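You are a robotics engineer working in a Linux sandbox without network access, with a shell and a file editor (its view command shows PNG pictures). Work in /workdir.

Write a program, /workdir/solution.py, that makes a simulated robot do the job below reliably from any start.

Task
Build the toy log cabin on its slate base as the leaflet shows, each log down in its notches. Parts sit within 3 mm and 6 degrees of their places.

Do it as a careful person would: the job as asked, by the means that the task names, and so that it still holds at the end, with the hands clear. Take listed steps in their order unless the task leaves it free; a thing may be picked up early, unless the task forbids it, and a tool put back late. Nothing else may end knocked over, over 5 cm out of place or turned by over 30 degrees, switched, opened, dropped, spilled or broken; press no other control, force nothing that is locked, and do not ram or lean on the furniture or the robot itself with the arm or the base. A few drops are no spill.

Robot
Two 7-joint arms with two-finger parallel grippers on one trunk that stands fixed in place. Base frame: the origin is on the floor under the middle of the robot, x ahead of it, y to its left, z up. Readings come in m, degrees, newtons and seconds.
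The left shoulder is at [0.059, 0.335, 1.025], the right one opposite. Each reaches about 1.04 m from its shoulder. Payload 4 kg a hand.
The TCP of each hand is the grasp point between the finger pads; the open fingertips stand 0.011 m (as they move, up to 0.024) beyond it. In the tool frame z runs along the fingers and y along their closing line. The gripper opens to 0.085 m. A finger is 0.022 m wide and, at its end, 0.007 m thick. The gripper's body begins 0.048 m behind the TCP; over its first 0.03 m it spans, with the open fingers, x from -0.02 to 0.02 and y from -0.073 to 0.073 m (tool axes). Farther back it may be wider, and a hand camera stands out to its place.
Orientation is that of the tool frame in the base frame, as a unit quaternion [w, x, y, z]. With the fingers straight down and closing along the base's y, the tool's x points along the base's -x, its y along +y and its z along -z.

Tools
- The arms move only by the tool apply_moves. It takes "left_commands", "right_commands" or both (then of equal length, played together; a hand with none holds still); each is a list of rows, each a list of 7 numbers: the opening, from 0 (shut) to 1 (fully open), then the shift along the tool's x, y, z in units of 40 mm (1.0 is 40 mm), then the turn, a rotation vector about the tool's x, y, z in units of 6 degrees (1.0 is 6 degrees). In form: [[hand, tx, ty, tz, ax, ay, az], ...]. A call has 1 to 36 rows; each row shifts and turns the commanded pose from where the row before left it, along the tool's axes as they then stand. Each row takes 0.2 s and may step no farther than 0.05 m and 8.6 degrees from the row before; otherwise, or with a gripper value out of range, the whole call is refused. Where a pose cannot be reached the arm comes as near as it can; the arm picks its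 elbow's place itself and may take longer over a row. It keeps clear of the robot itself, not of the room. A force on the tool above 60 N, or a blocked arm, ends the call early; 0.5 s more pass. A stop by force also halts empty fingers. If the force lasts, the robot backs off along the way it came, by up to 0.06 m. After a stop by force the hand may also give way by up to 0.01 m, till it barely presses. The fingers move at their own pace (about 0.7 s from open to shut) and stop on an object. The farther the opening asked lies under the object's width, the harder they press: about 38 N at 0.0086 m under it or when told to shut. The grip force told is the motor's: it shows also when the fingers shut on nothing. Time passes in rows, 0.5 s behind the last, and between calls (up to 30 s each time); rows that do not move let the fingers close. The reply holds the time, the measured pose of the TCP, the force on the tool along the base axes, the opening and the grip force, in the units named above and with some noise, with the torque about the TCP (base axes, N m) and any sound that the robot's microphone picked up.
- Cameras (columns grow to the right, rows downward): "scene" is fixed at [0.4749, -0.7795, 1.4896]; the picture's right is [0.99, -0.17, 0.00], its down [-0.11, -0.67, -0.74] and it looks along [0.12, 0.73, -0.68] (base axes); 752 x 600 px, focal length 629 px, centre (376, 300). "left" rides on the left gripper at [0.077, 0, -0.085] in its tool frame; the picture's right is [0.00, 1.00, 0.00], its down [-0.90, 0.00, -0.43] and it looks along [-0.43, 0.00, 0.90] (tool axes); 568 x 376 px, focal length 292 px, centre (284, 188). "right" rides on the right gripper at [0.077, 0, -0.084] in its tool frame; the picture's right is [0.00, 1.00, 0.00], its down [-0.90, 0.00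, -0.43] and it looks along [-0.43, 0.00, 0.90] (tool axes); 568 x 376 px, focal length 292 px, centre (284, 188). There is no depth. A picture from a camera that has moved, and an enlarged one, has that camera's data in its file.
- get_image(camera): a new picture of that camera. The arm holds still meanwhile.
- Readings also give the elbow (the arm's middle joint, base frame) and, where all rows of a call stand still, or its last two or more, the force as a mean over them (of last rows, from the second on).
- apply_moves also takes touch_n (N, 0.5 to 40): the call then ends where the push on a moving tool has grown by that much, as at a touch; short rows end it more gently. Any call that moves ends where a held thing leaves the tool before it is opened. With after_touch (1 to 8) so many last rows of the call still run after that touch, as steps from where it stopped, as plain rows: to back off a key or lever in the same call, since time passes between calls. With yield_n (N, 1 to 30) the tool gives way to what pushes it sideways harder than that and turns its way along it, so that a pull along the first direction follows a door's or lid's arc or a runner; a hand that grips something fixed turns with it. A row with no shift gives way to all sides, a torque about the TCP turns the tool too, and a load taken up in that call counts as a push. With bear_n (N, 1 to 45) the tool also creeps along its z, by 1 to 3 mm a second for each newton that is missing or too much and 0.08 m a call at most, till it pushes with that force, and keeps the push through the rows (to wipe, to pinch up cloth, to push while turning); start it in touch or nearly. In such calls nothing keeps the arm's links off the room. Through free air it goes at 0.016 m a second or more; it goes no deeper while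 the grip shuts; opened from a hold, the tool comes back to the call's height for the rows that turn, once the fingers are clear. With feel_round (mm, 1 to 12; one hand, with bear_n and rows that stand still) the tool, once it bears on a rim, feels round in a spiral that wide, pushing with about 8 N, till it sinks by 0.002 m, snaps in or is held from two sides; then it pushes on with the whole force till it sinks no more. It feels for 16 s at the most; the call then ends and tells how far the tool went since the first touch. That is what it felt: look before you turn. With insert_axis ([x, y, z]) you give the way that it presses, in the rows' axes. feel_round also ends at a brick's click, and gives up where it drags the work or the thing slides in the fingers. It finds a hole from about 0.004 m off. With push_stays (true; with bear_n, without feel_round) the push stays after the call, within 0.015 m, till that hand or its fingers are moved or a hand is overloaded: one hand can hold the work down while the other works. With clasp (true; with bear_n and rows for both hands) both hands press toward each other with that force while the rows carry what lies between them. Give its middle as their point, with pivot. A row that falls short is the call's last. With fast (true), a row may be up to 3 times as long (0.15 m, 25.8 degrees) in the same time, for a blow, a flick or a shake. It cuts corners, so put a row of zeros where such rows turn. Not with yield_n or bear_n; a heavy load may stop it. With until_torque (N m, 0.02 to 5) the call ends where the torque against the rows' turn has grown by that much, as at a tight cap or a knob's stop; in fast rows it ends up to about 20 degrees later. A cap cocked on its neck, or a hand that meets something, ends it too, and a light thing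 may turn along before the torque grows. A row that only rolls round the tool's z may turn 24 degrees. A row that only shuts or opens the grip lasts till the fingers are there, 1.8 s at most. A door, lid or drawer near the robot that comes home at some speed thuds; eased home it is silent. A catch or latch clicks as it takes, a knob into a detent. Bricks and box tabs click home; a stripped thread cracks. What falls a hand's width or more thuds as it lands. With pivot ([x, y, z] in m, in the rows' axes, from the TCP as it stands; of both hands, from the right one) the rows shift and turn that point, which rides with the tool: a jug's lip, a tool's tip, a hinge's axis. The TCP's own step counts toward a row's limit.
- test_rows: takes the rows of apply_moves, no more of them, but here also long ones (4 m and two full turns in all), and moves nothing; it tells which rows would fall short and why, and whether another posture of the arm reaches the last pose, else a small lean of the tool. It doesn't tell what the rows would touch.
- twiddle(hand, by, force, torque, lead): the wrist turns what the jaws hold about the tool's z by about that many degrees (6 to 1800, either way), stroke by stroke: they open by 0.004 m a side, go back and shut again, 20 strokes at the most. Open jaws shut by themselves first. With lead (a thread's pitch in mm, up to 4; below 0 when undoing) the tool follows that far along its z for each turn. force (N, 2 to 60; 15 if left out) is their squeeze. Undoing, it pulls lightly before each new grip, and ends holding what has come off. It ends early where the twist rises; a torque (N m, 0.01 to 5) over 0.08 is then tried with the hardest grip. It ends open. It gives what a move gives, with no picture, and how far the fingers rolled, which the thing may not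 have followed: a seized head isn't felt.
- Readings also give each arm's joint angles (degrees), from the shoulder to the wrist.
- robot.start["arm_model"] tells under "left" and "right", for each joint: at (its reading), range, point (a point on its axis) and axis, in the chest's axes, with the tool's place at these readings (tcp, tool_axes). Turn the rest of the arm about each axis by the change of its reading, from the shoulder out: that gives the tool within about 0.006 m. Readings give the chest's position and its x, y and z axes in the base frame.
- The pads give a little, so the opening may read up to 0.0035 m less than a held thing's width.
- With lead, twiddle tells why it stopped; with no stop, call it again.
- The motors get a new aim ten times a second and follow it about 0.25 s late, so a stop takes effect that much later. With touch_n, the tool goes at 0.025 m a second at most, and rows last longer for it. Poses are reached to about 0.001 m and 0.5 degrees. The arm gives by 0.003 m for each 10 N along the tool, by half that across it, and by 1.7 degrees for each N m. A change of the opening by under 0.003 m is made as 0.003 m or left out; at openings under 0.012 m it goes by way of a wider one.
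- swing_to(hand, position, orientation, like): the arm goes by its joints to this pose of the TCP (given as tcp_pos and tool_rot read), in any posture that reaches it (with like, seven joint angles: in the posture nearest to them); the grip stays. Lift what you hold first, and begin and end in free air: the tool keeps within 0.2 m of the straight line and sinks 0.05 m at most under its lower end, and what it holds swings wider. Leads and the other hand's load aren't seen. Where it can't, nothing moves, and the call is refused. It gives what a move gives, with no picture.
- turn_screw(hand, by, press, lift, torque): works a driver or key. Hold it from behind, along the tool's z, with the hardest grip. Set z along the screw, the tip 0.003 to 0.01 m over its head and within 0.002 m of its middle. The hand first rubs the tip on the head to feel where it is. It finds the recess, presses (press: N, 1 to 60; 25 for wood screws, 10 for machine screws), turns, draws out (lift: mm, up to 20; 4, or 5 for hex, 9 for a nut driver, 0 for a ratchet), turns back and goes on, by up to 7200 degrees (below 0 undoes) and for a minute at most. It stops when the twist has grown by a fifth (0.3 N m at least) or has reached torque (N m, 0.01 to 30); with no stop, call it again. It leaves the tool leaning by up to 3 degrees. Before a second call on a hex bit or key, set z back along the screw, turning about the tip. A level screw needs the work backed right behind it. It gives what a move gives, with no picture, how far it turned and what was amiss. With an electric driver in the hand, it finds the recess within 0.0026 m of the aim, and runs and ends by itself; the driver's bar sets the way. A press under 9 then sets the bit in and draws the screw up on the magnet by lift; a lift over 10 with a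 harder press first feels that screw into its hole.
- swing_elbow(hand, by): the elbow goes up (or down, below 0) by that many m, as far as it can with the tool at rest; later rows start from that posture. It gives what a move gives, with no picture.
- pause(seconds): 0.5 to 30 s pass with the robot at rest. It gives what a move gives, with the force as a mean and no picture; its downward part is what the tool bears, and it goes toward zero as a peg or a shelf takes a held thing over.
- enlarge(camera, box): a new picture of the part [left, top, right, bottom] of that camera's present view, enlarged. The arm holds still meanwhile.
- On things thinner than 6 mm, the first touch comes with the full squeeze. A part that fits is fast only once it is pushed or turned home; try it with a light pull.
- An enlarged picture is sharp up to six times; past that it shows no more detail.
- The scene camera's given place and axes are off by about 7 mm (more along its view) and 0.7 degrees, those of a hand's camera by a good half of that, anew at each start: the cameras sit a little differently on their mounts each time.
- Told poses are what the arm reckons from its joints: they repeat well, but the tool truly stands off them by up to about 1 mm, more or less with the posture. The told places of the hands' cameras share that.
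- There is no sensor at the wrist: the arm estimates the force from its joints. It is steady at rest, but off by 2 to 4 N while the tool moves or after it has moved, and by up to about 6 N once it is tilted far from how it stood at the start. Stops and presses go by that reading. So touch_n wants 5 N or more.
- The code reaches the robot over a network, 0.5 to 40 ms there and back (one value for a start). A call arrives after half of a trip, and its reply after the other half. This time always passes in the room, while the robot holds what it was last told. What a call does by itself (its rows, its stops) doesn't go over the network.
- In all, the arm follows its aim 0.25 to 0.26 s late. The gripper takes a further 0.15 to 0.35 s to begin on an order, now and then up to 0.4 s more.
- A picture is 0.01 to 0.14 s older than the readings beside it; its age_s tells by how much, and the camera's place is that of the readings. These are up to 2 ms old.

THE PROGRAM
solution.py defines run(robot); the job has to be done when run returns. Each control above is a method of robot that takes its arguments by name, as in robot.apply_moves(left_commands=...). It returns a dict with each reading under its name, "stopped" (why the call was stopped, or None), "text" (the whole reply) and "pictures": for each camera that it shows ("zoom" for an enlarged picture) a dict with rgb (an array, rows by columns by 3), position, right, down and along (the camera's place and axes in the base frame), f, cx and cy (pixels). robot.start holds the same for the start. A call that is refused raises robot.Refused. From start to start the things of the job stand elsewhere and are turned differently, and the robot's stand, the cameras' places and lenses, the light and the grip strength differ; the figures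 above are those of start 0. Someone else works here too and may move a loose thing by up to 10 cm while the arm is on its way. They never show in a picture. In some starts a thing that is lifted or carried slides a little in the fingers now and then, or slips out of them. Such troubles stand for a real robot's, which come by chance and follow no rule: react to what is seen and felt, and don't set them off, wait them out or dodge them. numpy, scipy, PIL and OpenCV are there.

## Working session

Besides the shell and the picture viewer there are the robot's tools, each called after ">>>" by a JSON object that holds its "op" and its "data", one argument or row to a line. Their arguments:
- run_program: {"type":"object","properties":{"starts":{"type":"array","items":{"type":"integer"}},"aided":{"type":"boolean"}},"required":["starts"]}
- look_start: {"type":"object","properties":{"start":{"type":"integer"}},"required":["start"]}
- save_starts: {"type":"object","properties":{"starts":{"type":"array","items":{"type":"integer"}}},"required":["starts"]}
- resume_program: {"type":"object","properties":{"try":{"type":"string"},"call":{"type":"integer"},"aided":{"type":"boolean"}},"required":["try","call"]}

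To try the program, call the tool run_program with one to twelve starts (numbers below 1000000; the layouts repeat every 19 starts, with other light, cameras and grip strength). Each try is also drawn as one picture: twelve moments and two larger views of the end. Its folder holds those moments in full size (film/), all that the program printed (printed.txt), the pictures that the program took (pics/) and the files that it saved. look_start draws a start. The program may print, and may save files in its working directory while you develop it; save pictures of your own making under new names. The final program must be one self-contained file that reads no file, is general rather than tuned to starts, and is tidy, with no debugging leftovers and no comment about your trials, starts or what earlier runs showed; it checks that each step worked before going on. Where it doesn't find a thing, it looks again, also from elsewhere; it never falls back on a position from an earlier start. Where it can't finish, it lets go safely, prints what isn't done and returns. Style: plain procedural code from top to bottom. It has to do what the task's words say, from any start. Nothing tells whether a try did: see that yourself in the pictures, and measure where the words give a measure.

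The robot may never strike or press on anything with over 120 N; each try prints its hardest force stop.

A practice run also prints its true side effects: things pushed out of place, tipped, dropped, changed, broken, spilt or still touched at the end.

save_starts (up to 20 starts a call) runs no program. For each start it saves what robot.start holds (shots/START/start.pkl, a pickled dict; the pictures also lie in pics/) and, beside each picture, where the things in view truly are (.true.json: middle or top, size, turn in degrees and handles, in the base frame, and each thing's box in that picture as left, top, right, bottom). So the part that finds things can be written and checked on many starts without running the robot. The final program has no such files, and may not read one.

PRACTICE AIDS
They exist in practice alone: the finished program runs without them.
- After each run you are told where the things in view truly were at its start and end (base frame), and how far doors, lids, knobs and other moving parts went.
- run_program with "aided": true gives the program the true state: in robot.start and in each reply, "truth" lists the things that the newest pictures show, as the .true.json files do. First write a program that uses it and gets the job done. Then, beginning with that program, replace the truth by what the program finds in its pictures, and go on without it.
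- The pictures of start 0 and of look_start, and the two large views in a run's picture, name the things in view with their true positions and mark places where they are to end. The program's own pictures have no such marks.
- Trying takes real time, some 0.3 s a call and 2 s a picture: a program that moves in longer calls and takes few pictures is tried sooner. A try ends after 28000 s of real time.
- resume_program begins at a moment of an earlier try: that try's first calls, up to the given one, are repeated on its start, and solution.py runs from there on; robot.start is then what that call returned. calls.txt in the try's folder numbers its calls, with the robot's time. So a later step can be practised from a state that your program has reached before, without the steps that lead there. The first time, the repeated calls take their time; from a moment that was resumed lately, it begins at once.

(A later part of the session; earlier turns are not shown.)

```bash
cd /workdir && cat src/a_geom.py src/d_find.py
```

```text
"""Builds the toy log cabin on its slate base, course by course as the leaflet shows.

Parts are found by colour and then measured by fitting their solid models to the edges in the hand
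cameras' pictures. Every part is measured again in the hand just above its place, set down by touch and
checked by eye. Lengths are in metres and angles in degrees unless a name says otherwise.
"""
import functools
import itertools

import cv2
import numpy as np
from scipy.ndimage import binary_opening, gaussian_filter, label
from scipy.spatial import ConvexHull
from scipy.spatial.transform import Rotation

MM = 0.001


# ---------------------------------------------------------------- poses

def pose(x=0.0, y=0.0, z=0.0, yaw=0.0, pitch=0.0, roll=0.0):
    T = np.eye(4)
    T[:3, :3] = Rotation.from_euler('ZYX', [yaw, pitch, roll], degrees=True).as_matrix()
    T[:3, 3] = x, y, z
    return T


def nudge(step):
    """The pose for a shift and a rotation vector (radians)."""
    T = np.eye(4)
    T[:3, :3] = Rotation.from_rotvec(step[3:]).as_matrix()
    T[:3, 3] = step[:3]
    return T


def offset(A, B):
    """B as seen from A: a shift and a rotation vector (radians)."""
    D = inv(A) @ B
    return np.r_[D[:3, 3], Rotation.from_matrix(D[:3, :3]).as_rotvec()]


def inv(T):
    out = np.eye(4)
    out[:3, :3] = T[:3, :3].T
    out[:3, 3] = -T[:3, :3].T @ T[:3, 3]
    return out


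def moved(T, points):
    return points @ T[:3, :3].T + T[:3, 3]


def shifted(T, by):
    out = T.copy()
    out[:3, 3] += by
    return out


def heading(T):
    return np.degrees(np.arctan2(T[1, 0], T[0, 0]))


def close(A, B, distance, angle):
    change = offset(A, B)
    return np.linalg.norm(change[:3]) < distance and np.degrees(np.linalg.norm(change[3:])) < angle


def spread(x, y, z, about_x, about_y, about_z):
    """How far a pose may be off, from millimetres and degrees."""
    return np.r_[np.array([x, y, z]) * MM, np.radians([about_x, about_y, about_z])]


# ---------------------------------------------------------------- solid models (given in millimetres)

def solid(points, paint):
    points = np.array(points, float) * MM
    planes = []
    for plane in ConvexHull(points).equations:
        if not any(plane[:3] @ other[:3] > 1 - 1e-8 for other in planes):
            planes.append(plane)
    return {'points': points, 'planes': np.array(planes), 'paint': paint}


def block(xs, ys, zs, paint):
    return solid(list(itertools.product(xs, ys, zs)), paint)


def shape(solids, spacing=3.5 * MM):
    """A thing made of convex solids, with points along its edges."""
    rows = []
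    for piece in solids:
        points, planes = piece['points'], piece['planes']
        on = np.abs(points @ planes[:, :3].T + planes[:, 3]) < 1e-7
        for i, j in itertools.combinations(range(len(planes)), 2):
            ends = points[on[:, i] & on[:, j]]
            if len(ends) < 2 or piece['paint'] == 'blind':
                continue
            a = ends[np.argmax(np.linalg.norm(ends - ends[0], axis=1))]
            b = ends[np.argmax(np.linalg.norm(ends - a, axis=1))]
            length = np.linalg.norm(b - a)
            count = max(1, int(length / spacing))
            for t in (np.arange(count) + 0.5) / count:
                rows.append(np.r_[a + t * (b - a), (b - a) / length, planes[i, :3], planes[j, :3]])
    return {'solids': solids, 'edges': np.array(rows).reshape(-1, 12),
            'points': np.vstack([piece['points'] for piece in solids])}


def distances(points, solids):
    """How far each point lies outside these solids; below zero inside."""
    return np.min([(points @ piece['planes'][:, :3].T + piece['planes'][:, 3]).max(1) for piece in solids], axis=0)


LOG_RADIUS, LOG_HEIGHT, NOTCH = 13.6, 24.0, 28.0
WALL_X, WALL_Y = 65.0, 45.0
SLATE, RIDGE, SLOPE = 16.0, 57.0, 28.0


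def log_solids(length, notches, x=0.0, across=False, lowest=-LOG_HEIGHT / 2):
    def section(top):
        limit = np.arcsin(top / LOG_RADIUS)
        angles = np.linspace(-limit, limit, 8 if top > LOG_HEIGHT / 3 else 4)
        return [(side * LOG_RADIUS * np.cos(a), max(lowest, LOG_RADIUS * np.sin(a))) for a in angles for side in (-1, 1)]

    cuts = [-length / 2] + [n + side * NOTCH / 2 for n in notches for side in (-1, 1)] + [length / 2]
    solids = []
    for k in range(len(cuts) - 1):
        outline = section(LOG_HEIGHT / 4 if k % 2 else LOG_HEIGHT / 2)
        solids.append(solid([(x + w, c, z) if across else (c, w, z) for c in cuts[k:k + 2] for w, z in outline], 'log'))
    return solids


def base_solids():
    """The origin is on top of the slate under the cabin's middle; x points to the chimney, y to the back."""
    solids = [block((-114.5, 144.5), (-94.5, 94.5), (-SLATE, 0), 'slate'), block((126, 131), (-26, 26), (0, 7), 'stone')]
    for side in (-1, 1):
        solids.append(block((80, 131), (side * 26, side * 31), (0, 7), 'stone'))
        solids += log_solids(154, (-WALL_Y, WALL_Y), side * WALL_X, True, 0.0)
    return solids


def gable_solids():
    def plank(outline):
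        return solid([(x, y, z) for x, z in outline for y in (-13.2, 13.2)], 'gable')

    c, s = np.cos(np.radians(SLOPE)), np.sin(np.radians(SLOPE))
    solids = [plank([(0, RIDGE)] + list(itertools.product((-77, 77), (6, RIDGE - 77 * s / c)))),
              plank(itertools.product((-31, 31), (0, 6))), block((-8, 8), (-13.4, 13.4), (20, 38), 'black')]
    for side in (-1, 1):
        solids.append(plank(itertools.product((side * 59, side * 77), (0, 6))))
        solids.append(plank([(side * (a * c + h * s), RIDGE - a * s + h * c) for a in (80, 87.5) for h in (0, 6)]))
    return solids


def roof_solids():
    ribs = [block((-33.4, 33.4), (y - 6, y + 6), (4, 15.5), 'roof') for y in (-70, 0, 70)]
    return [block((-39.5, 39.5), (-88, 88), (0, 4), 'roof')] + ribs


def chimney_solids():
    return [block((-22.3, 22.3), (-25, 25), (0, 50), 'stone'), block((-3.2, 22.3), (-15, 15), (50, 142), 'stone'),
            block((2, 17), (-9, 9), (142, 142.2), 'black')]


def leaflet_solids():
    """The sheet leans back on its stand. The origin is the middle of its lower edge."""
    return [solid([(x, y, z) for x, z in ((-3, 0), (150, 265), (190, 0)) for y in (-215, 215)], 'blind')]


SHAPES = {'base': shape(base_solids()), 'gable': shape(gable_solids()), 'roof': shape(roof_solids()),
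          'chimney': shape(chimney_solids()), 'leaflet': shape(leaflet_solids()), 'stub log': shape(log_solids(64, (0,))),
          'long log': shape(log_solids(194, (-WALL_X, WALL_X))), 'short log': shape(log_solids(154, (-WALL_Y, WALL_Y)))}


def likenesses(kind):
    """The turns that leave a part looking the same."""
    yaws, rolls = (0,) if kind == 'chimney' else (0, 180), (0, 180) if 'log' in kind else (0,)
    return [pose(yaw=yaw, roll=roll) for yaw in yaws for roll in rolls]


FULL_OPENING = 0.085


def fingertip(opening):
    """How far the fingertips stand beyond the TCP: they swing forward as they close."""
    return np.sqrt(0.057 ** 2 - (opening / 2 - 0.0057) ** 2) - 0.0327


def finger_shape(opening):
    """The pads with their plates; the knuckles behind them only hide things."""
    tip, half = fingertip(opening) / MM, opening / 2 / MM
    outline = [(side * x, tip + z) for side in (-1, 1) for x, z in ((10.9, -37.3), (10.9, -4), (9.7, -1.2), (6.9, 0))]
    solids = []
    for side in (-1, 1):
        for depths, paint in (((0.15, 1.65), 'pad'), ((1.65, 6.9), 'plate')):
            solids.append(solid([(x, side * (half + y), z) for x, z in outline for y in depths], paint))
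        solids.append(block((-6, 6), (side * (half + 7), side * (half + 13)), (tip - 40, tip - 11), 'blind'))
        knuckle = ((half + 1, tip - 39), (half + 32, tip - 42), (5, -75), (50, -85))
        solids.append(solid([(x, side * y, z) for x in (-19, 19) for y, z in knuckle], 'blind'))
    return shape(solids, 2 * MM)


@functools.cache
def hand_points(opening):
    """Points all over the fingers, the gripper's body, its camera and the wrist, in the tool's frame."""
    tip, half = fingertip(opening) / MM, opening / 2 / MM
    boxes = [((-22, 22), (-48, 48), (-95, -70)), ((-42, 42), (-42, 42), (-250, -90)), ((62, 98), (-15, 15), (-114, -76)),
             ((40, 85), (-45, 45), (-190, -125)), ((-60, -38), (-14, 14), (-135, -86))]
    boxes += [((-20, 20), (side * half, side * (half + 31)), (-75, tip - 40)) for side in (-1, 1)]
    fingers = finger_shape(opening)
    points = [fingers['points'], fingers['edges'][::2, :3]]
    for box in boxes:
        grid = np.stack(np.meshgrid(*[np.linspace(a, b, int(abs(b - a) / 16) + 2) for a, b in box]), -1).reshape(-1, 3)
        points.append(grid[((grid == grid.min(0)) | (grid == grid.max(0))).any(1)] * MM)
    return np.vstack(points)


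# ---------------------------------------------------------------- finding things on the table

PLAIN, PALE, WOOD, RED, GREY, HIDDEN = range(6)
COLOUR_OF = {'log': WOOD, 'gable': WOOD, 'roof': RED, 'stone': GREY, 'slate': GREY}
CELL = 2 * MM
GRID_X, GRID_Y = np.arange(0.44, 1.0, CELL), np.arange(-0.66, 0.66, CELL)
MOUNT_LEEWAY = spread(3, 3, 7, 0.4, 0.4, 0.4)
LEVELS = np.array([2, 12, 22, 40, 90, 130]) * MM


def sort_colours(view, known=()):
    """Sorts the pixels by how their hue differs from the commonest, which is the table's. Known things are left out."""
    r, g, b = np.log(cv2.GaussianBlur(view['rgb'], (0, 0), 1.0) + 8).transpose(2, 0, 1)
    red, yellow = r - g, g - b
    colours = np.full(red.shape, PLAIN, np.uint8)
    rows = view['size'][1] * 2 // 3
    counts, reds, yellows = np.histogram2d(red[:rows].ravel(), yellow[:rows].ravel(), 100, [[-1, 1], [-1, 1]])
    counts = cv2.GaussianBlur(counts, (0, 0), 1.5) * (reds[:-1, None] < yellows[None, :-1] - 0.12)
    i, j = np.unravel_index(counts.argmax(), counts.shape)
    red, yellow = red - reds[i] - 0.01, yellow - yellows[j] - 0.01
    colours[red > 0.06] = PALE
    colours[(yellow < -0.04) & (red - yellow > 0.11)] = GREY
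    colours[(red > 0.17) & (yellow > 0.0)] = WOOD
    colours[(red > 0.5) & (yellow < 0.11 * red)] = RED
    table = np.median(g[:rows][colours[:rows] == PLAIN])
    colours[(colours == WOOD) & (r < table - 1.0)] = HIDDEN
    to_camera = inv(whole(view['chain']))
    for body in [*known, *view['riders']]:
        for piece in body['shape']['solids']:
            cover = np.zeros(colours.shape, np.uint8)
            corners = pixels(view, moved(to_camera @ where_is(body), piece['points']))
            cv2.fillConvexPoly(cover, cv2.convexHull(corners.round().astype(np.int32)), 1)
            if piece['paint'] in COLOUR_OF:
                cover &= (colours == COLOUR_OF[piece['paint']]) | (colours == PALE)
            else:
                cover = cv2.dilate(cover, np.ones((15, 15), np.uint8))
            colours[cover > 0] = HIDDEN
    view['colours'] = colours


def colours_at(views, z, stride=1):
    """The colour that each view shows at each cell of a level grid at this height."""
    x, y = np.meshgrid(GRID_X[::stride], GRID_Y[::stride])
    points = np.dstack([x, y, np.full(x.shape, z)])
    seen = []
    for view in views:
        at = pixels(view, moved(inv(whole(view['chain'])), points)).astype(np.float32)
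        seen.append(cv2.remap(view['colours'], at, None, cv2.INTER_NEAREST, borderValue=HIDDEN))
    return np.array(seen)


def table_height(views):
    """The views agree best on where wood is at the height of the logs' middles."""
    heights, agreement = np.arange(0.6, 0.9, 4 * MM), []
    for z in heights:
        seen = colours_at(views, z, 3)
        wood, looks = (seen == WOOD).sum(0), (seen != HIDDEN).sum(0)
        agreement.append((wood * (wood - 1)).sum() / max(1, (wood * (looks - 1)).sum()))
    return heights[np.argmax(agreement)] - LOG_HEIGHT / 2 * MM


def evidence(views, floor):
    """For each level and colour, a map from 1 (all views show it there) to -1 (it is not there)."""
    maps = {}
    for level in LEVELS:
        seen = colours_at(views, floor + level)
        looks = (seen != HIDDEN).sum(0)
        for colour in (WOOD, RED, GREY):
            maps[level, colour] = np.maximum((3 * (seen == colour).sum(0) - 2 * looks) / np.maximum(looks, 1), -1).astype(np.float32)
    return maps


def resting(kind, T=np.eye(4)):
    """The pose in which a part turned like this rests on a level floor, its middle over the origin."""
    points = moved(T, SHAPES[kind]['points'])
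    low, high = points.min(0), points.max(0)
    return shifted(T, -np.r_[(low + high)[:2] / 2, low[2]])


def likely_poses(maps, floor, kind, count):
    """Slides the part's level sections over the maps at every heading and returns the best poses."""
    rest = resting(kind)
    radius = np.linalg.norm(moved(rest, SHAPES[kind]['points'])[:, :2], axis=1).max()
    half = int(radius / CELL) + 6
    x, y = np.meshgrid(*[np.arange(-half, half + 1) * CELL] * 2)
    stencils, total = {}, 0
    for level, colour in maps:
        solids = [piece for piece in SHAPES[kind]['solids'] if COLOUR_OF.get(piece['paint']) == colour]
        points = moved(inv(rest), np.c_[x.ravel(), y.ravel(), np.full(x.size, level)])
        inside = (distances(points, solids) < 0.1 * MM).reshape(x.shape).astype(np.float32) if solids else 0 * x
        if inside.any():
            ring = cv2.dilate(inside, np.ones((9, 9))) - cv2.dilate(inside, np.ones((3, 3)))
            stencils[level, colour] = inside - 0.5 * ring * inside.sum() / ring.sum()
            total += 1.5 * inside.sum()
    turn = 360 if kind in ('base', 'chimney') else 180
    yaws = np.linspace(0, turn, int(np.radians(turn) * radius / (8 * MM)) + 1, endpoint=False)
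    best, best_yaw = np.full((len(GRID_Y), len(GRID_X)), -9.0), np.zeros((len(GRID_Y), len(GRID_X)))
    for yaw in yaws:
        warp = cv2.getRotationMatrix2D((half, half), -yaw, 1)
        score = sum(cv2.filter2D(maps[key], -1, cv2.warpAffine(stencil, warp, x.shape)) for key, stencil in stencils.items())
        best_yaw[score > best], best = yaw, np.maximum(best, score)
    rows, columns = np.nonzero((best == cv2.dilate(best, np.ones((11, 11)))) & (best > 0.3 * total))
    order = np.argsort(-best[rows, columns])[:count]
    return [pose(GRID_X[j], GRID_Y[i], floor, best_yaw[i, j]) @ rest for i, j in zip(rows[order], columns[order])]


def showing(views, body, most=3):
    """The views that show the body nearest to their middles."""
    def off_centre(view):
        seen = moved(inv(whole(view['chain'])) @ where_is(body), body['shape']['points'].mean(0))
        return np.abs((pixels(view, seen) - view['centre'] * [1, 0.7]) / view['centre'] / [1, 0.7]).max()

    return [view for view in sorted(views, key=off_centre)[:most] if off_centre(view) < 1.2]


def slide_to_fit(views, others, body, reaches, leeway=spread(8, 8, 1.5, 0, 0, 8)):
    """Fits a body that lies about as it is thought to. Returns how well the pictures confirm it."""
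    fit(views, others + [body], [body], [(body['chain'][0], where_is(body), leeway)], reaches)
    return support(views, others + [body], body)[0]


def overlaps(body, others):
    pieces = [piece['points'] for piece in body['shape']['solids']]
    core = np.vstack([points + (points.mean(0) - points) * share for points in pieces for share in (0.45, 0.7, 0.9)])
    return gap(moved(where_is(body), core), others, 1 * MM) <= 0


def telling_share(kind):
    """The share of its edges that shows a part for sure. A log must show more, for it looks much the same when rolled."""
    return 0.78 if 'log' in kind else 0.65


def detect(views, maps, floor, known, kind, count, least):
    """Up to so many more things of this kind that lie flat, and whose edges the pictures confirm at least by that share."""
    found, tries = [], 0
    for T in likely_poses(maps, floor, kind, 60):
        body = make_body(kind, T)
        nearest = showing(views, body)
        if not nearest or overlaps(body, known + found):
            continue
        turns = (0, 180) if kind == 'base' else (0, 90, 180, 270) if kind == 'chimney' else (0,)
        guesses = [make_body(kind, T @ inv(resting(kind)) @ pose(yaw=turn) @ resting(kind)) for turn in turns]
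        shares = [slide_to_fit(nearest, known + found, guess, (7, 4, 2)) for guess in guesses]
        body, tries = guesses[np.argmax(shares)], tries + 1
        note('detect', kind, np.round(shares, 2), quiet=True)
        if max(shares) > least and not overlaps(body, known + found):
            found.append(body)
        if len(found) == count or tries > count + 5:
            break
    return found


def stray_poses(views, floor, known, kind, count):
    """The poses, of any height and turn, in which a part best covers a patch of colour that no known thing accounts for."""
    solids, corners, random = SHAPES[kind]['solids'], SHAPES[kind]['points'], np.random.default_rng(0)
    layers = [colours_at(views, floor + z * CELL, 2) for z in range(-4, 100, 2)]
    votes = np.array([2.0 * (seen == COLOUR_OF[solids[0]['paint']]).sum(0) - (seen != HIDDEN).sum(0) for seen in layers]).T
    votes[:, :, :2] = -len(views)
    origin = np.array([GRID_X[0], GRID_Y[0], floor - 4 * CELL])

    def cells(points):
        return tuple(np.clip(((points - origin) / (2 * CELL)).round().astype(int), 0, np.array(votes.shape) - 1).T)

    for body in known:
        points = random.uniform(body['shape']['points'].min(0), body['shape']['points'].max(0), (40000, 3))
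        votes[cells(moved(where_is(body), points[distances(points, body['shape']['solids']) < -2 * MM]))] = -3
    seeds = np.argwhere(votes > 1)
    if not len(seeds):
        return []
    votes = gaussian_filter(np.maximum(votes, -3), 0.8)
    votes[[0, -1]] = votes[:, [0, -1]] = 0
    points = random.uniform(corners.min(0) - 16 * MM, corners.max(0) + 16 * MM, (9000, 3))
    apart = distances(points, solids)
    inside, around = points[apart < 0][:160], points[(apart > 9 * MM) & (apart < 16 * MM)][:80]
    points, weights, middle = np.vstack([inside, around]), np.repeat([1 / 160, -0.5 / 80], [160, 80]), inside.mean(0)

    def scores(places, turns):
        return votes[cells(places[:, None] + (points - middle) @ turns.as_matrix().transpose(0, 2, 1))].T @ weights

    places = origin + 2 * CELL * seeds[random.integers(len(seeds), size=30000)]
    turns = Rotation.from_quat(random.normal(size=(len(places), 4)))
    best = np.argsort(-scores(places, turns))[:400]
    places, turns = places[best], turns[best].as_quat()
    score = scores(places, Rotation.from_quat(turns))
    for size in np.geomspace(1, 0.06, 150):
        trial = Rotation.from_rotvec(random.normal(0, 0.2 * size, places.shape)) * Rotation.from_quat(turns)
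        spots = places + random.normal(0, 12 * MM * size, places.shape)
        gain = scores(spots, trial) - score
        places[gain > 0], turns[gain > 0], score = spots[gain > 0], trial.as_quat()[gain > 0], score + np.maximum(gain, 0)
    found = []
    for k in np.argsort(-score)[:(score > 0.5 * score.max()).sum()]:
        T = nudge(np.r_[places[k], Rotation.from_quat(turns[k]).as_rotvec()]) @ pose(*-middle)
        if 'log' in kind:
            T = pose(*T[:3, 3], heading(T), -np.degrees(np.arcsin(T[2, 0])))
        if not any(close(T @ turn, other, 12 * MM, 15) for other in found for turn in likenesses(kind)):
            found.append(T)
    return found[:count]


def tumble_to_fit(views, others, body):
    """Fits a body that may lie any way, from several starts. Returns how well the pictures confirm it."""
    rolls, shifts = [pose(roll=roll) for roll in range(0, 180, 30)], [pose(x=x * MM) for x in (-24, -12, 12, 24)]
    best, share = where_is(body), 0.0
    for changes in (rolls, shifts, rolls) if 'log' in body['kind'] else (rolls[:1], rolls[:1]):
        for start in [best @ change for change in changes] if share < 0.9 else []:
            body['chain'] = [link(start)]
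            fit(views, others + [body], [body], [(body['chain'][0], start, spread(8, 6, 6, 12, 6, 6))], (12, 7, 4, 2))
            now = support(views, others + [body], body)[0]
            if now > share:
                best, share = where_is(body), now
    body['chain'] = [link(best)]
    return share


def proves_rolled(views, others, body):
    """A log looks much the same when it rests on its side, so one that is not quite confirmed is tried at other turns."""
    share, twin = support(views, others + [body], body)[0], make_body(body['kind'], where_is(body))
    if 'log' not in body['kind'] or not 0.5 < share < 0.93 or tumble_to_fit(views, others, twin) < max(share + 0.03, 0.85):
        return False
    if any(close(where_is(body) @ turn, where_is(twin), 0.03, 27) for turn in likenesses(body['kind'])):
        return False
    note('STRAY rolled', body['kind'], '%.2f' % share, fmt(offset(where_is(body), where_is(twin))))
    body['chain'] = twin['chain']
    return True


def calibrate_on_fingers(hand, views):
    """Finds how the camera sits on the hand from where the fingers show, starting from ever farther guesses."""
    fingers, free, results = [view['riders'][0] for view in views], [(hand['mount'], hand['told'], MOUNT_LEEWAY)], []
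    for steps in sorted(itertools.product(range(-4, 5), range(-4, 5), range(-3, 4)), key=np.linalg.norm)[:400]:
        hand['mount']['T'] = hand['told'] @ pose(*np.multiply(steps, [3, 3, 7]) * MM)
        fit(views, [], fingers, free, (14, 7, 3))
        results.append((support(views, [], *fingers)[0], hand['mount']['T']))
        if results[-1][0] > 0.9:
            break
    note('fingers', len(results), '%.2f' % max(result[0] for result in results), quiet=True)
    hand['mount']['T'] = max(results, key=lambda result: result[0])[1]
```

```bash
cd /workdir && cat src/c_motion.py src/e_survey.py
```

```text
# ---------------------------------------------------------------- moving the arms
#
# A bearing describes the tool by its place, the lean of its fingers from straight down (toward x and y) and
# its spin, which is zero with the camera on the far side.

DOWN = pose(roll=180)


def tool_pose(b):
    return nudge(np.r_[b[:3], np.radians([b[4], -b[3], 0])]) @ pose(yaw=b[5]) @ DOWN


def bearing(hand, T):
    """The spin is counted the way round that the wrist can turn."""
    z = T[:3, 2]
    flat = np.hypot(z[0], z[1])
    lean = z[:2] / max(flat, 1e-9) * np.degrees(np.arctan2(flat, -z[2]))
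    spin = -heading(inv(tool_pose([0, 0, 0, *lean, 0])) @ T)
    return np.r_[T[:3, 3], lean, hand['side'] * ((hand['side'] * spin + 215) % 360 - 215)]


def reading(job, hand):
    w, x, y, z = job['reply'][hand['name'] + '_tool_rot']
    return nudge(np.r_[job['reply'][hand['name'] + '_tcp_pos'], Rotation.from_quat([x, y, z, w]).as_rotvec()])


def width(job, hand):
    return job['reply'][hand['name'] + '_gripper_width']


def holding(job, hand):
    return abs(width(job, hand) - hand['size']) < 4.5 * MM


def make_hand(job, name):
    start, model = job['reply'], job['reply']['arm_model'][name]
    joints, chest = np.array(model['point']), np.array(start['chest axes'])
    hand = {'name': name, 'side': 1 if name == 'left' else -1, 'opening': FULL_OPENING, 'load': None,
            'shoulder': start['chest position'] + joints[1] @ chest, 'wrist': np.linalg.norm(joints[5] - model['tcp']),
            'upper arm': np.linalg.norm(joints[3] - joints[1]), 'forearm': np.linalg.norm(joints[5] - joints[3])}
    hand['aim'] = reading(job, hand)
    hand['told'] = inv(hand['aim']) @ camera_pose(start['pictures'][name])
    hand['mount'] = link(hand['told'])
    return hand


def strain(hand, T):
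    """How awkward this pose of the tool is for the arm: 0 if it is easy, infinite if it is out of reach."""
    upper, fore = hand['upper arm'], hand['forearm']
    reach = T[:3, 3] - hand['wrist'] * T[:3, 2] - hand['shoulder']
    length = np.linalg.norm(reach)
    spare = upper + fore - length
    if spare < 6 * MM or length < 0.3 or T[2, 2] > -0.45:
        return np.inf
    out = reach / length
    down = out * out[2] - [0, 0, 1]
    cosine = (fore ** 2 + length ** 2 - upper ** 2) / (2 * fore * length)
    forearm = out * cosine + down / np.linalg.norm(down) * np.sqrt(1 - cosine ** 2)
    bend = np.degrees(np.arccos(forearm @ T[:3, 2])) * np.sign((T[:3, 2] - forearm) @ (down - out) + 0.3)
    spin = hand['side'] * bearing(hand, T)[5]
    if bend > 105 or not -165 < spin < 130:
        return np.inf
    excess = [3.5 * (1 - spare / 0.035), (0.38 - length) / 0.04, min(1.2 * (1 - bend / 25), 1.5), abs(spin + 15) / 50 - 2,
              -hand['side'] * T[1, 3] / 0.12]
    return float((np.maximum(excess, 0) ** 2).sum())


def between(hand, A, B, step, turn=8.0):
    """Evenly spaced poses from A (left out) to B."""
    a, b = bearing(hand, A), bearing(hand, B)
    change = b - a
    count = max(np.linalg.norm(change[:3]) / step, (np.linalg.norm(change[3:5]) + abs(change[5])) / turn)
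    count = max(1, int(np.ceil(count - 1e-6)))
    return [tool_pose(a + change * (k + 1) / count) for k in range(count)]


def nearest_along(path, T):
    """The pose on this path that is nearest to T."""
    weights, options = np.array([1, 1, 1, 0.1, 0.1, 0.1]), [(np.inf, T)]
    for A, B in zip(path, path[1:]):
        row, there = offset(A, B) * weights, offset(A, T) * weights
        share = np.clip(row @ there / max(row @ row, 1e-12), 0, 1)
        options.append((np.linalg.norm(there - share * row), A @ nudge(share * offset(A, B))))
    return min(options, key=lambda option: option[0])[1]


def follow(job, hand, goals, step=0.04, still=0, **options):
    """Takes the tool through these poses. Returns why it was stopped, or None.

    Rows count from the commanded pose, which is kept as the hand's aim."""
    path = [hand['aim']]
    for goal in goals:
        path += between(hand, path[-1], goal, step)
    path += path[-1:] * still
    for first in range(0, len(path) - 1, 36):
        stretch = path[first:first + 37]
        changes = np.array([offset(A, B) for A, B in zip(stretch, stretch[1:])])
        rows = np.c_[np.full(len(changes), hand['opening'] / FULL_OPENING), changes[:, :3] / 0.04, np.degrees(changes[:, 3:]) / 6]
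        job['reply'] = job['robot'].apply_moves(**{hand['name'] + '_commands': rows.tolist()}, **options)
        hand['aim'] = stretch[-1]
        if job['reply']['stopped']:
            note('stopped', job['reply']['stopped'], quiet='as was asked' in job['reply']['stopped'])
            hand['aim'] = nearest_along(stretch, reading(job, hand))
            break
    return job['reply']['stopped']


def reach_for(job, hand, goals, step=0.04, within=3 * MM):
    """A move through free air that ends at rest. If it ends off the goal, that is made good unless something is in the way."""
    for _ in range(3):
        if follow(job, hand, goals, step, still=2):
            job['knocks'] += not hand['load'] or holding(job, hand)
            return False
        now, goal = reading(job, hand), goals[-1]
        miss = now[:3, 3] - goal[:3, 3]
        if close(goal, now, within, 1.2):
            hand['aim'] = shifted(goal, miss / 2)
            return True
        if np.linalg.norm(job['reply'][hand['name'] + '_contact_force']) > 14:
            note('blocked way', fmt(offset(goal, now)), job['reply'][hand['name'] + '_contact_force'])
            return False
        note('short', fmt(offset(goal, now)), job['reply'][hand['name'] + '_joint angles'], quiet=close(goal, now, 3 * MM, 1.2))
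        hand['aim'], goals = shifted(goal, miss * 0.8) if close(goal, now, 15 * MM, 1.2) else now, [goal]
        if not close(goal, now, 15 * MM, 4):
            break
    return close(goal, now, 3 * MM, 1.2)


def feel_for(job, hand, goal, force):
    """A slow, straight move that ends at a touch. Tells how much of the way is left."""
    way = goal[:3, 3] - hand['aim'][:3, 3]
    follow(job, hand, [goal], 5 * MM, touch_n=force)
    return (goal[:3, 3] - reading(job, hand)[:3, 3]) @ way / np.linalg.norm(way)


def parking(hand):
    return tool_pose([0.47, hand['side'] * 0.42, 1.03, 15, 0, 0])


def untwist(job, hand):
    """A wrist that has flipped over soon meets its stops, so the arm rises and swings back into its usual posture."""
    joints = job['reply'][hand['name'] + '_joint angles']
    if abs(joints[4]) < 100 or joints[5] > 0:
        return False
    note('UNTWIST', joints, bearing(hand, hand['aim']).round(2))
    (x, _, z), goal = hand['aim'][:3, 3], parking(hand)
    follow(job, hand, [shifted(hand['aim'], [0, 0, 0.05]), shifted(hand['aim'], [min(0, 0.62 - x), 0, max(0.05, 1.03 - z)])])
    job['reply'] = job['robot'].swing_to(hand=hand['name'], position=goal[:3, 3].tolist(), like=[0, 10, 0, 100, 0, 55, 20],
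                                         orientation=np.roll(Rotation.from_matrix(goal[:3, :3]).as_quat(), 1).tolist())
    hand['aim'] = reading(job, hand)
    return True


def low_route(job, hand, goal, margin=15 * MM):
    """A way to the goal that keeps as low as the things on the table allow, and no farther out than at either end."""
    points = hand_points(round(max(width(job, hand), hand['opening']), 3))
    if hand['load']:
        points = np.vstack([moved(hand['grip']['T'], hand['load']['shape']['edges'][::3, :3]), points])
    path = [hand['aim']] + between(hand, hand['aim'], goal, 13 * MM, 2.6)
    farthest = np.array([(moved(T, points) @ [1, 0, -0.4] + 0.4 * T[2, 3]).max() for T in path])
    limit = np.maximum(np.linspace(farthest[0], farthest[-1], len(path)), job['free out to'])
    path = [shifted(T, [min(0, allowed - x), 0, 0]) for T, allowed, x in zip(path, limit, farthest)]
    heights = []
    for T in path:
        cloud = moved(T, points)
        lift = max(0, job['floor'] + LOG_HEIGHT * MM + 8 * MM - cloud[:, 2].min())
        while gap(cloud + [0, 0, lift], standing(job), margin) < margin:
            lift += 6 * MM
        heights.append(T[2, 3] + lift)
    heights = np.array([max(heights[max(0, k - 3):k + 4]) for k in range(len(path))])
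    heights = np.minimum(np.maximum.accumulate(heights), np.maximum.accumulate(heights[::-1])[::-1])
    path = [shifted(T, [0, 0, z - T[2, 3]]) for T, z in zip(path, heights)]
    rise = between(hand, hand['aim'], path[0], 20 * MM) + [path[0]]
    return rise + path[3:-1:3] + [path[-1]] + between(hand, path[-1], goal, 20 * MM)


def travel(job, hand, goal):
    """Takes the hand to the goal over the things on the table, and tells whether it got there."""
    arrived = reach_for(job, hand, low_route(job, hand, goal), 0.045)
    if untwist(job, hand):
        return reach_for(job, hand, low_route(job, hand, goal), 0.045)
    return arrived


def standing(job):
    return job['cabin'] + job['loose'] + job['leaflet']


def set_fingers(job, hand, opening):
    hand['opening'] = min(opening, FULL_OPENING)
    return follow(job, hand, [], still=4)


def take_view(job, hand):
    """A picture from the hand's camera, which also shows the fingers and what they hold."""
    picture = job['robot'].get_image(camera=hand['name'])['pictures'][hand['name']]
    tool = link(camera_pose(picture) @ inv(hand['told']))
    riders = [{'shape': finger_shape(width(job, hand)), 'chain': [tool]}]
    if hand['load']:
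        riders.append({'shape': hand['load']['shape'], 'chain': [tool, hand['grip']]})
    return dict(make_view(picture, [tool, hand['mount']], riders), told=tool['T'].copy(), reading=reading(job, hand))


def arm_error(view):
    """Takes a pose as the fitted view shows it into the arm's own reckoning, which is slightly off."""
    return view['reading'] @ inv(view['chain'][0]['T'])


def viewpoint(hand, target, distance, lean=(25, 0), spin=0.0):
    """The tool's pose from which its camera looks at the target."""
    T = tool_pose([0, 0, 0, *lean, spin])
    return shifted(T, target - (T @ hand['told'] @ pose(z=distance))[:3, 3])


# ---------------------------------------------------------------- keeping track of the parts

KIT = {'long log': 4, 'short log': 4, 'stub log': 4, 'roof': 2, 'gable': 2, 'chimney': 1}
ALLOWED_SHIFT, ALLOWED_TURN = 3 * MM, 6.0


def missing(job):
    have = [body['kind'] for body in standing(job) + [hand['load'] for hand in job['hands'] if hand['load']]]
    return {kind: count - have.count(kind) for kind, count in KIT.items() if count > have.count(kind)}


def astray(job, part):
    """Whether a loose part lies otherwise than flat on the table."""
    T, kind = where_is(part), part['kind']
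    level = max((T @ turn)[2, 2] for turn in likenesses(kind)) > np.cos(np.radians(5))
    return not level or T[2, 3] > job['floor'] + resting(kind)[2, 3] + 3 * MM


def loose_leeway(job, part, size):
    return spread(size, size, size, 4, 2, size) if astray(job, part) else spread(size, size, 0.7, 0, 0, size)


def build_in(job, slot, part):
    """Counts the part as built in. From now on its pose is kept in the base's frame."""
    base = job['cabin'][0]
    seat = inv(where_is(base)) @ where_is(part)
    places = [slot['T'] @ turn for turn in likenesses(part['kind'])]
    part['place'] = min(places, key=lambda place: np.linalg.norm(offset(place, seat)[3:]))
    part['chain'], slot['part'] = [base['chain'][0], link(seat)], part
    job['cabin'], job['loose'] = job['cabin'] + [part], without(job['loose'], part)


def take_out(job, slot):
    """Counts the slot's part as a loose one again."""
    part, slot['part'] = slot['part'], None
    part['chain'] = [link(where_is(part))]
    job['cabin'], job['loose'] = without(job['cabin'], part), job['loose'] + [part]


def in_the_way(job, slot, bodies):
    """Whether any of the bodies lies in this place or just over it."""
    points = moved(where_is(job['cabin'][0]) @ slot['T'], SHAPES[slot['kind']]['edges'][:, :3])
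    return gap(np.vstack([points + [0, 0, z * MM] for z in (2, 8, 16, 28)]), bodies, 1 * MM) <= 0


def misfit(part):
    """How far a built-in part is from its place, as a share of what is allowed."""
    error = offset(part['place'], part['chain'][1]['T'])
    return max(np.linalg.norm(error[:3]) / ALLOWED_SHIFT, np.degrees(np.linalg.norm(error[3:])) / ALLOWED_TURN)


def in_play(job, leeway=spread(1, 1, 0.4, 0.4, 0.4, 0.8)):
    """The built-in parts as free links, for they can slide and turn a little in their notches."""
    seats = [(part['chain'][1], part['place']) for part in job['cabin'][1:]]
    return [(seat, place @ nudge(offset(place, seat['T']) * [1, 1, 0, 0, 0, 1]), leeway) for seat, place in seats]


def register(job, view, earlier=None):
    """Finds where the hand truly is, and how the built-in parts lie. Near an earlier view the arm is off in the same way."""
    tool = view['chain'][0]
    if earlier:
        tool['T'] = view['told'] @ inv(earlier['told']) @ earlier['chain'][0]['T']
    anchor = (tool, tool['T'], spread(1.5, 1.5, 1.5, 0.15, 0.15, 0.15) * (0.4 if earlier else 1))
    fit([view], standing(job), standing(job), [anchor], (9, 5))
    fit([view], standing(job), standing(job), [anchor] + in_play(job), (6, 3, 2))


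# ---------------------------------------------------------------- surveying the table

VIEW_LEEWAY = spread(0.7, 0.7, 0.7, 0.06, 0.06, 0.06)
MOST_KNOCKS = 2


def take_turn(job, hand):
    """Only one hand is over the table at a time."""
    if job['working'] is not hand:
        travel(job, job['working'], parking(job['working']))
    job['working'] = hand


def hands_in_turn(job):
    return sorted(job['hands'], key=lambda hand: hand is not job['working'])


def look_from(job, hand, goals, most=4):
    """Pictures from those of these poses of the tool that are within reach and clear of everything."""
    views = []
    for goal in goals:
        clear = gap(moved(goal, hand_points(FULL_OPENING)), standing(job), 25 * MM) >= 25 * MM
        if len(views) < most and clear and strain(hand, goal) < 12 and job['knocks'] < MOST_KNOCKS:
            take_turn(job, hand)
            travel(job, hand, goal)
            hand['opening'] = FULL_OPENING
            views.append(take_view(job, hand))
        elif len(views) < most: note('SKIP view', clear, strain(hand, goal), bearing(hand, goal).round(2))  # note
    return views


def overview(job, hand, shift=0.0):
    """Pictures straight down on the hand's half of the table."""
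    spots = [[x + shift, hand['side'] * (y + shift), 1.1] for x, y in ((0.58, 0.12), (0.77, 0.12), (0.77, 0.38), (0.58, 0.38))]
    return look_from(job, hand, [viewpoint(hand, spot, 0.0) for spot in spots])


def views_of_cabin(job):
    """Slanting pictures of the cabin from both ends."""
    height = max(where_is(body)[2, 3] for body in job['cabin'])
    middle, views = (where_is(job['cabin'][0])[:3, 3] + [0, 0, height]) * [1, 1, 0.5], []
    for hand in hands_in_turn(job):
        side = hand['side']
        views += look_from(job, hand, [viewpoint(hand, middle, 0.27, (25, -side * 15), side * 60),
                                       viewpoint(hand, middle, 0.27, (20, -side * 20), -side * 90)])
    return views


def views_of_spot(job, spot):
    """Closer pictures of one spot, from the robot's side of it."""
    hand, outward = job['hands'][int(spot[1] < 0)], max(0, spot[0] - 0.72) * 150
    ways = itertools.product((0.24, 0.3), (35 + outward, 20 + outward), (-22, 0, 22))
    goals = [viewpoint(hand, spot, distance, lean) for distance, *lean in ways]
    return look_from(job, hand, sorted(goals, key=lambda goal: max(strain(hand, goal), 0.3)), 3)


def adjust(job, views, reaches, mounts=()):
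    """Fits all known things and the views to each other, and the cameras' mounts if they are given."""
    base = job['cabin'][0]
    free = [(view['chain'][0], view['told'], VIEW_LEEWAY) for view in views] + list(mounts) + in_play(job)
    free.append((base['chain'][0], where_is(base), spread(4, 4, 4, 0, 0, 1.5)))
    free += [(part['chain'][0], where_is(part), loose_leeway(job, part, 2)) for part in job['loose']]
    fingers = [view['riders'][0] for view in views] if mounts else []
    fit(views, standing(job), standing(job) + fingers, free, reaches)
    job['floor'] = where_is(base)[2, 3] - SLATE * MM


def doubtful(job, views, body, least):
    """Whether the pictures show enough of the body's place, and the body not in it."""
    share, count = support(showing(views, body, 4), standing(job), body)
    return count > 40 and share < least


def find_base(job, views):
    """Finds the base, which takes along what is built on it."""
    for view in views:
        sort_colours(view)
    floor = job['floor'] or table_height(views)
    found = detect(views, evidence(views, floor), floor, [], 'base', 1, 0.35 if job['cabin'] else 0.55)
    for base in found:
        job['cabin'] = job['cabin'] or [base]
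        job['cabin'][0]['chain'][0]['T'] = where_is(base)
    return bool(found)


def find_parts(job, views, mounts=()):
    """Keeps the loose parts that are still where they were, and finds the others that lie flat on the table."""
    adjust(job, views, (8, 4), mounts)
    job['loose'] = [part for part in job['loose'] if not doubtful(job, views, part, telling_share(part['kind']) - 0.03)]
    for _ in range(2):
        for view in views:
            sort_colours(view, standing(job))
        maps = evidence(views, job['floor'])
        for kind, count in missing(job).items():
            job['loose'] += detect(views, maps, job['floor'], standing(job), kind, count, telling_share(kind))
        adjust(job, views, (3,), mounts)
        if not missing(job):
            break
    for part in job['loose']:
        proves_rolled(showing(views, part, 4), without(standing(job), part), part)
    note('survey', missing(job), round(job['floor'], 4))


def find_leaflet(job, views):
    """The leaflet makes the largest patch behind the base that isn't table, and stands on that patch's near edge."""
    for view in views:
        sort_colours(view, standing(job))
    seen, (x, y) = colours_at(views, job['floor']), where_is(job['cabin'][0])[:2, 3]
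    other = (seen != HIDDEN).sum(0) > 3 * (seen == PLAIN).sum(0)
    other &= (GRID_X > x + 0.1) & (np.abs(GRID_Y - y) < 0.4)[:, None]
    labels = label(binary_opening(other, iterations=3))[0]
    rows, columns = np.nonzero(labels == 1 + np.bincount(labels.ravel(), minlength=2)[1:].argmax())
    if len(rows) < 1000:
        return []
    patch = np.c_[GRID_X[columns], GRID_Y[rows], np.full(len(rows), job['floor'])]
    frames = [pose(yaw=yaw) for yaw in range(-30, 31)]
    frames = [T @ pose(x=np.percentile(moved(inv(T), patch)[:, 0], 1)) for T in frames]
    edge = min(frames, key=lambda T: moved(inv(T), patch)[:, 0].mean())
    depth, along, _ = moved(inv(edge), patch).T
    return [make_body('leaflet', edge @ pose(0, np.percentile(along[depth < 15 * MM], [1, 99]).mean(), job['floor']))]


def find_stray(job, views, kind):
    """Looks for one more part of this kind, which may be half hidden, rolled, tilted or on top of other things."""
    for _ in range(2):
        for view in views:
            sort_colours(view, standing(job))
        best = [make_body(kind, T) for T in stray_poses(views, job['floor'], standing(job), kind, 6)]
        seats = [where_is(job['cabin'][0]) @ slot['T'] for slot in job['slots'] if slot['kind'] == kind and not slot['part']]
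        guesses = best + [make_body(kind, T) for T in seats[:1]]
        shares = [tumble_to_fit(showing(views[::-1], body, 4), standing(job), body) for body in guesses]
        shares = [share - overlaps(body, standing(job)) for share, body in zip(shares, guesses)]
        if not guesses:
            break
        body = guesses[np.argmax(shares)]
        closer = views_of_spot(job, moved(where_is(body), body['shape']['points']).mean(0))
        for view in closer:
            register(job, view)
        views += closer
        share = tumble_to_fit(closer, standing(job), body)
        note('STRAY', kind, np.round(shares, 2), '%.2f' % share, fmt(offset(np.eye(4), where_is(body))), views=views, job=job, extra_body=body)
        if share > telling_share(kind) - 0.05 and not overlaps(body, standing(job)):
            job['loose'].append(body)
            return True
    return False


def find_strays(job, views):
    for kind in missing(job):
        while kind in missing(job) and find_stray(job, views, kind):
            pass


def first_survey(job):
    """Finds the base and the parts, and with them how the cameras sit on the hands."""
    views = []
    for shift in (0.0, 0.04, -0.04):
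        for hand in job['hands']:
            views += overview(job, hand, shift)
            calibrate_on_fingers(hand, views[-3:-1])
        if find_base(job, views):
            break
    else:
        return False
    views += views_of_cabin(job)
    find_parts(job, views, [(hand['mount'], hand['told'], MOUNT_LEEWAY) for hand in job['hands']])
    job['free out to'] = max(moved(where_is(job['cabin'][0]), SHAPES['base']['points'])[:, 0])
    job['leaflet'] = find_leaflet(job, views)
    note('leaflet', *[fmt(offset(np.eye(4), where_is(body))) for body in job['leaflet']], fmt(offset(np.eye(4), where_is(job['cabin'][0]))))
    note('mounts', *[fmt(offset(hand['told'], hand['mount']['T'])) for hand in job['hands']])
    find_strays(job, views)
    if missing(job):
        survey(job)
    return True


def check_cabin(job, views):
    """Takes the topmost parts that are not in their places off the count. Those under them are held by their notches."""
    adjust(job, views, (7, 4, 2))
    filled = [slot for slot in job['slots'] if slot['part']]
    for slot in filled: note('check', slot['name'], fmt(offset(slot['part']['place'], slot['part']['chain'][1]['T'])), '%.2f %d' % support(showing(views, slot['part'], 4), standing(job), slot['part']), quiet=True)  # note
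    for slot in [slot for k, slot in enumerate(filled) if not in_the_way(job, slot, [other['part'] for other in filled[k + 1:]])]:
        if doubtful(job, views, slot['part'], 0.5) or misfit(slot['part']) > 0.95:
            note('AMISS', slot['name'], fmt(offset(slot['part']['place'], slot['part']['chain'][1]['T'])), views=views, job=job)
            take_out(job, slot)


def survey(job):
    """Looks the cabin and the whole table over again, and from other places if a part is still missing."""
    for shift in (0.0, 0.035, -0.035):
        views = [view for hand in hands_in_turn(job) for view in overview(job, hand, shift)]
        if doubtful(job, views, job['cabin'][0], 0.5):
            note('MOVED base')
            find_base(job, views)
        views += views_of_cabin(job)
        check_cabin(job, views)
        find_parts(job, views)
        find_strays(job, views)
        if not missing(job):
            break
```

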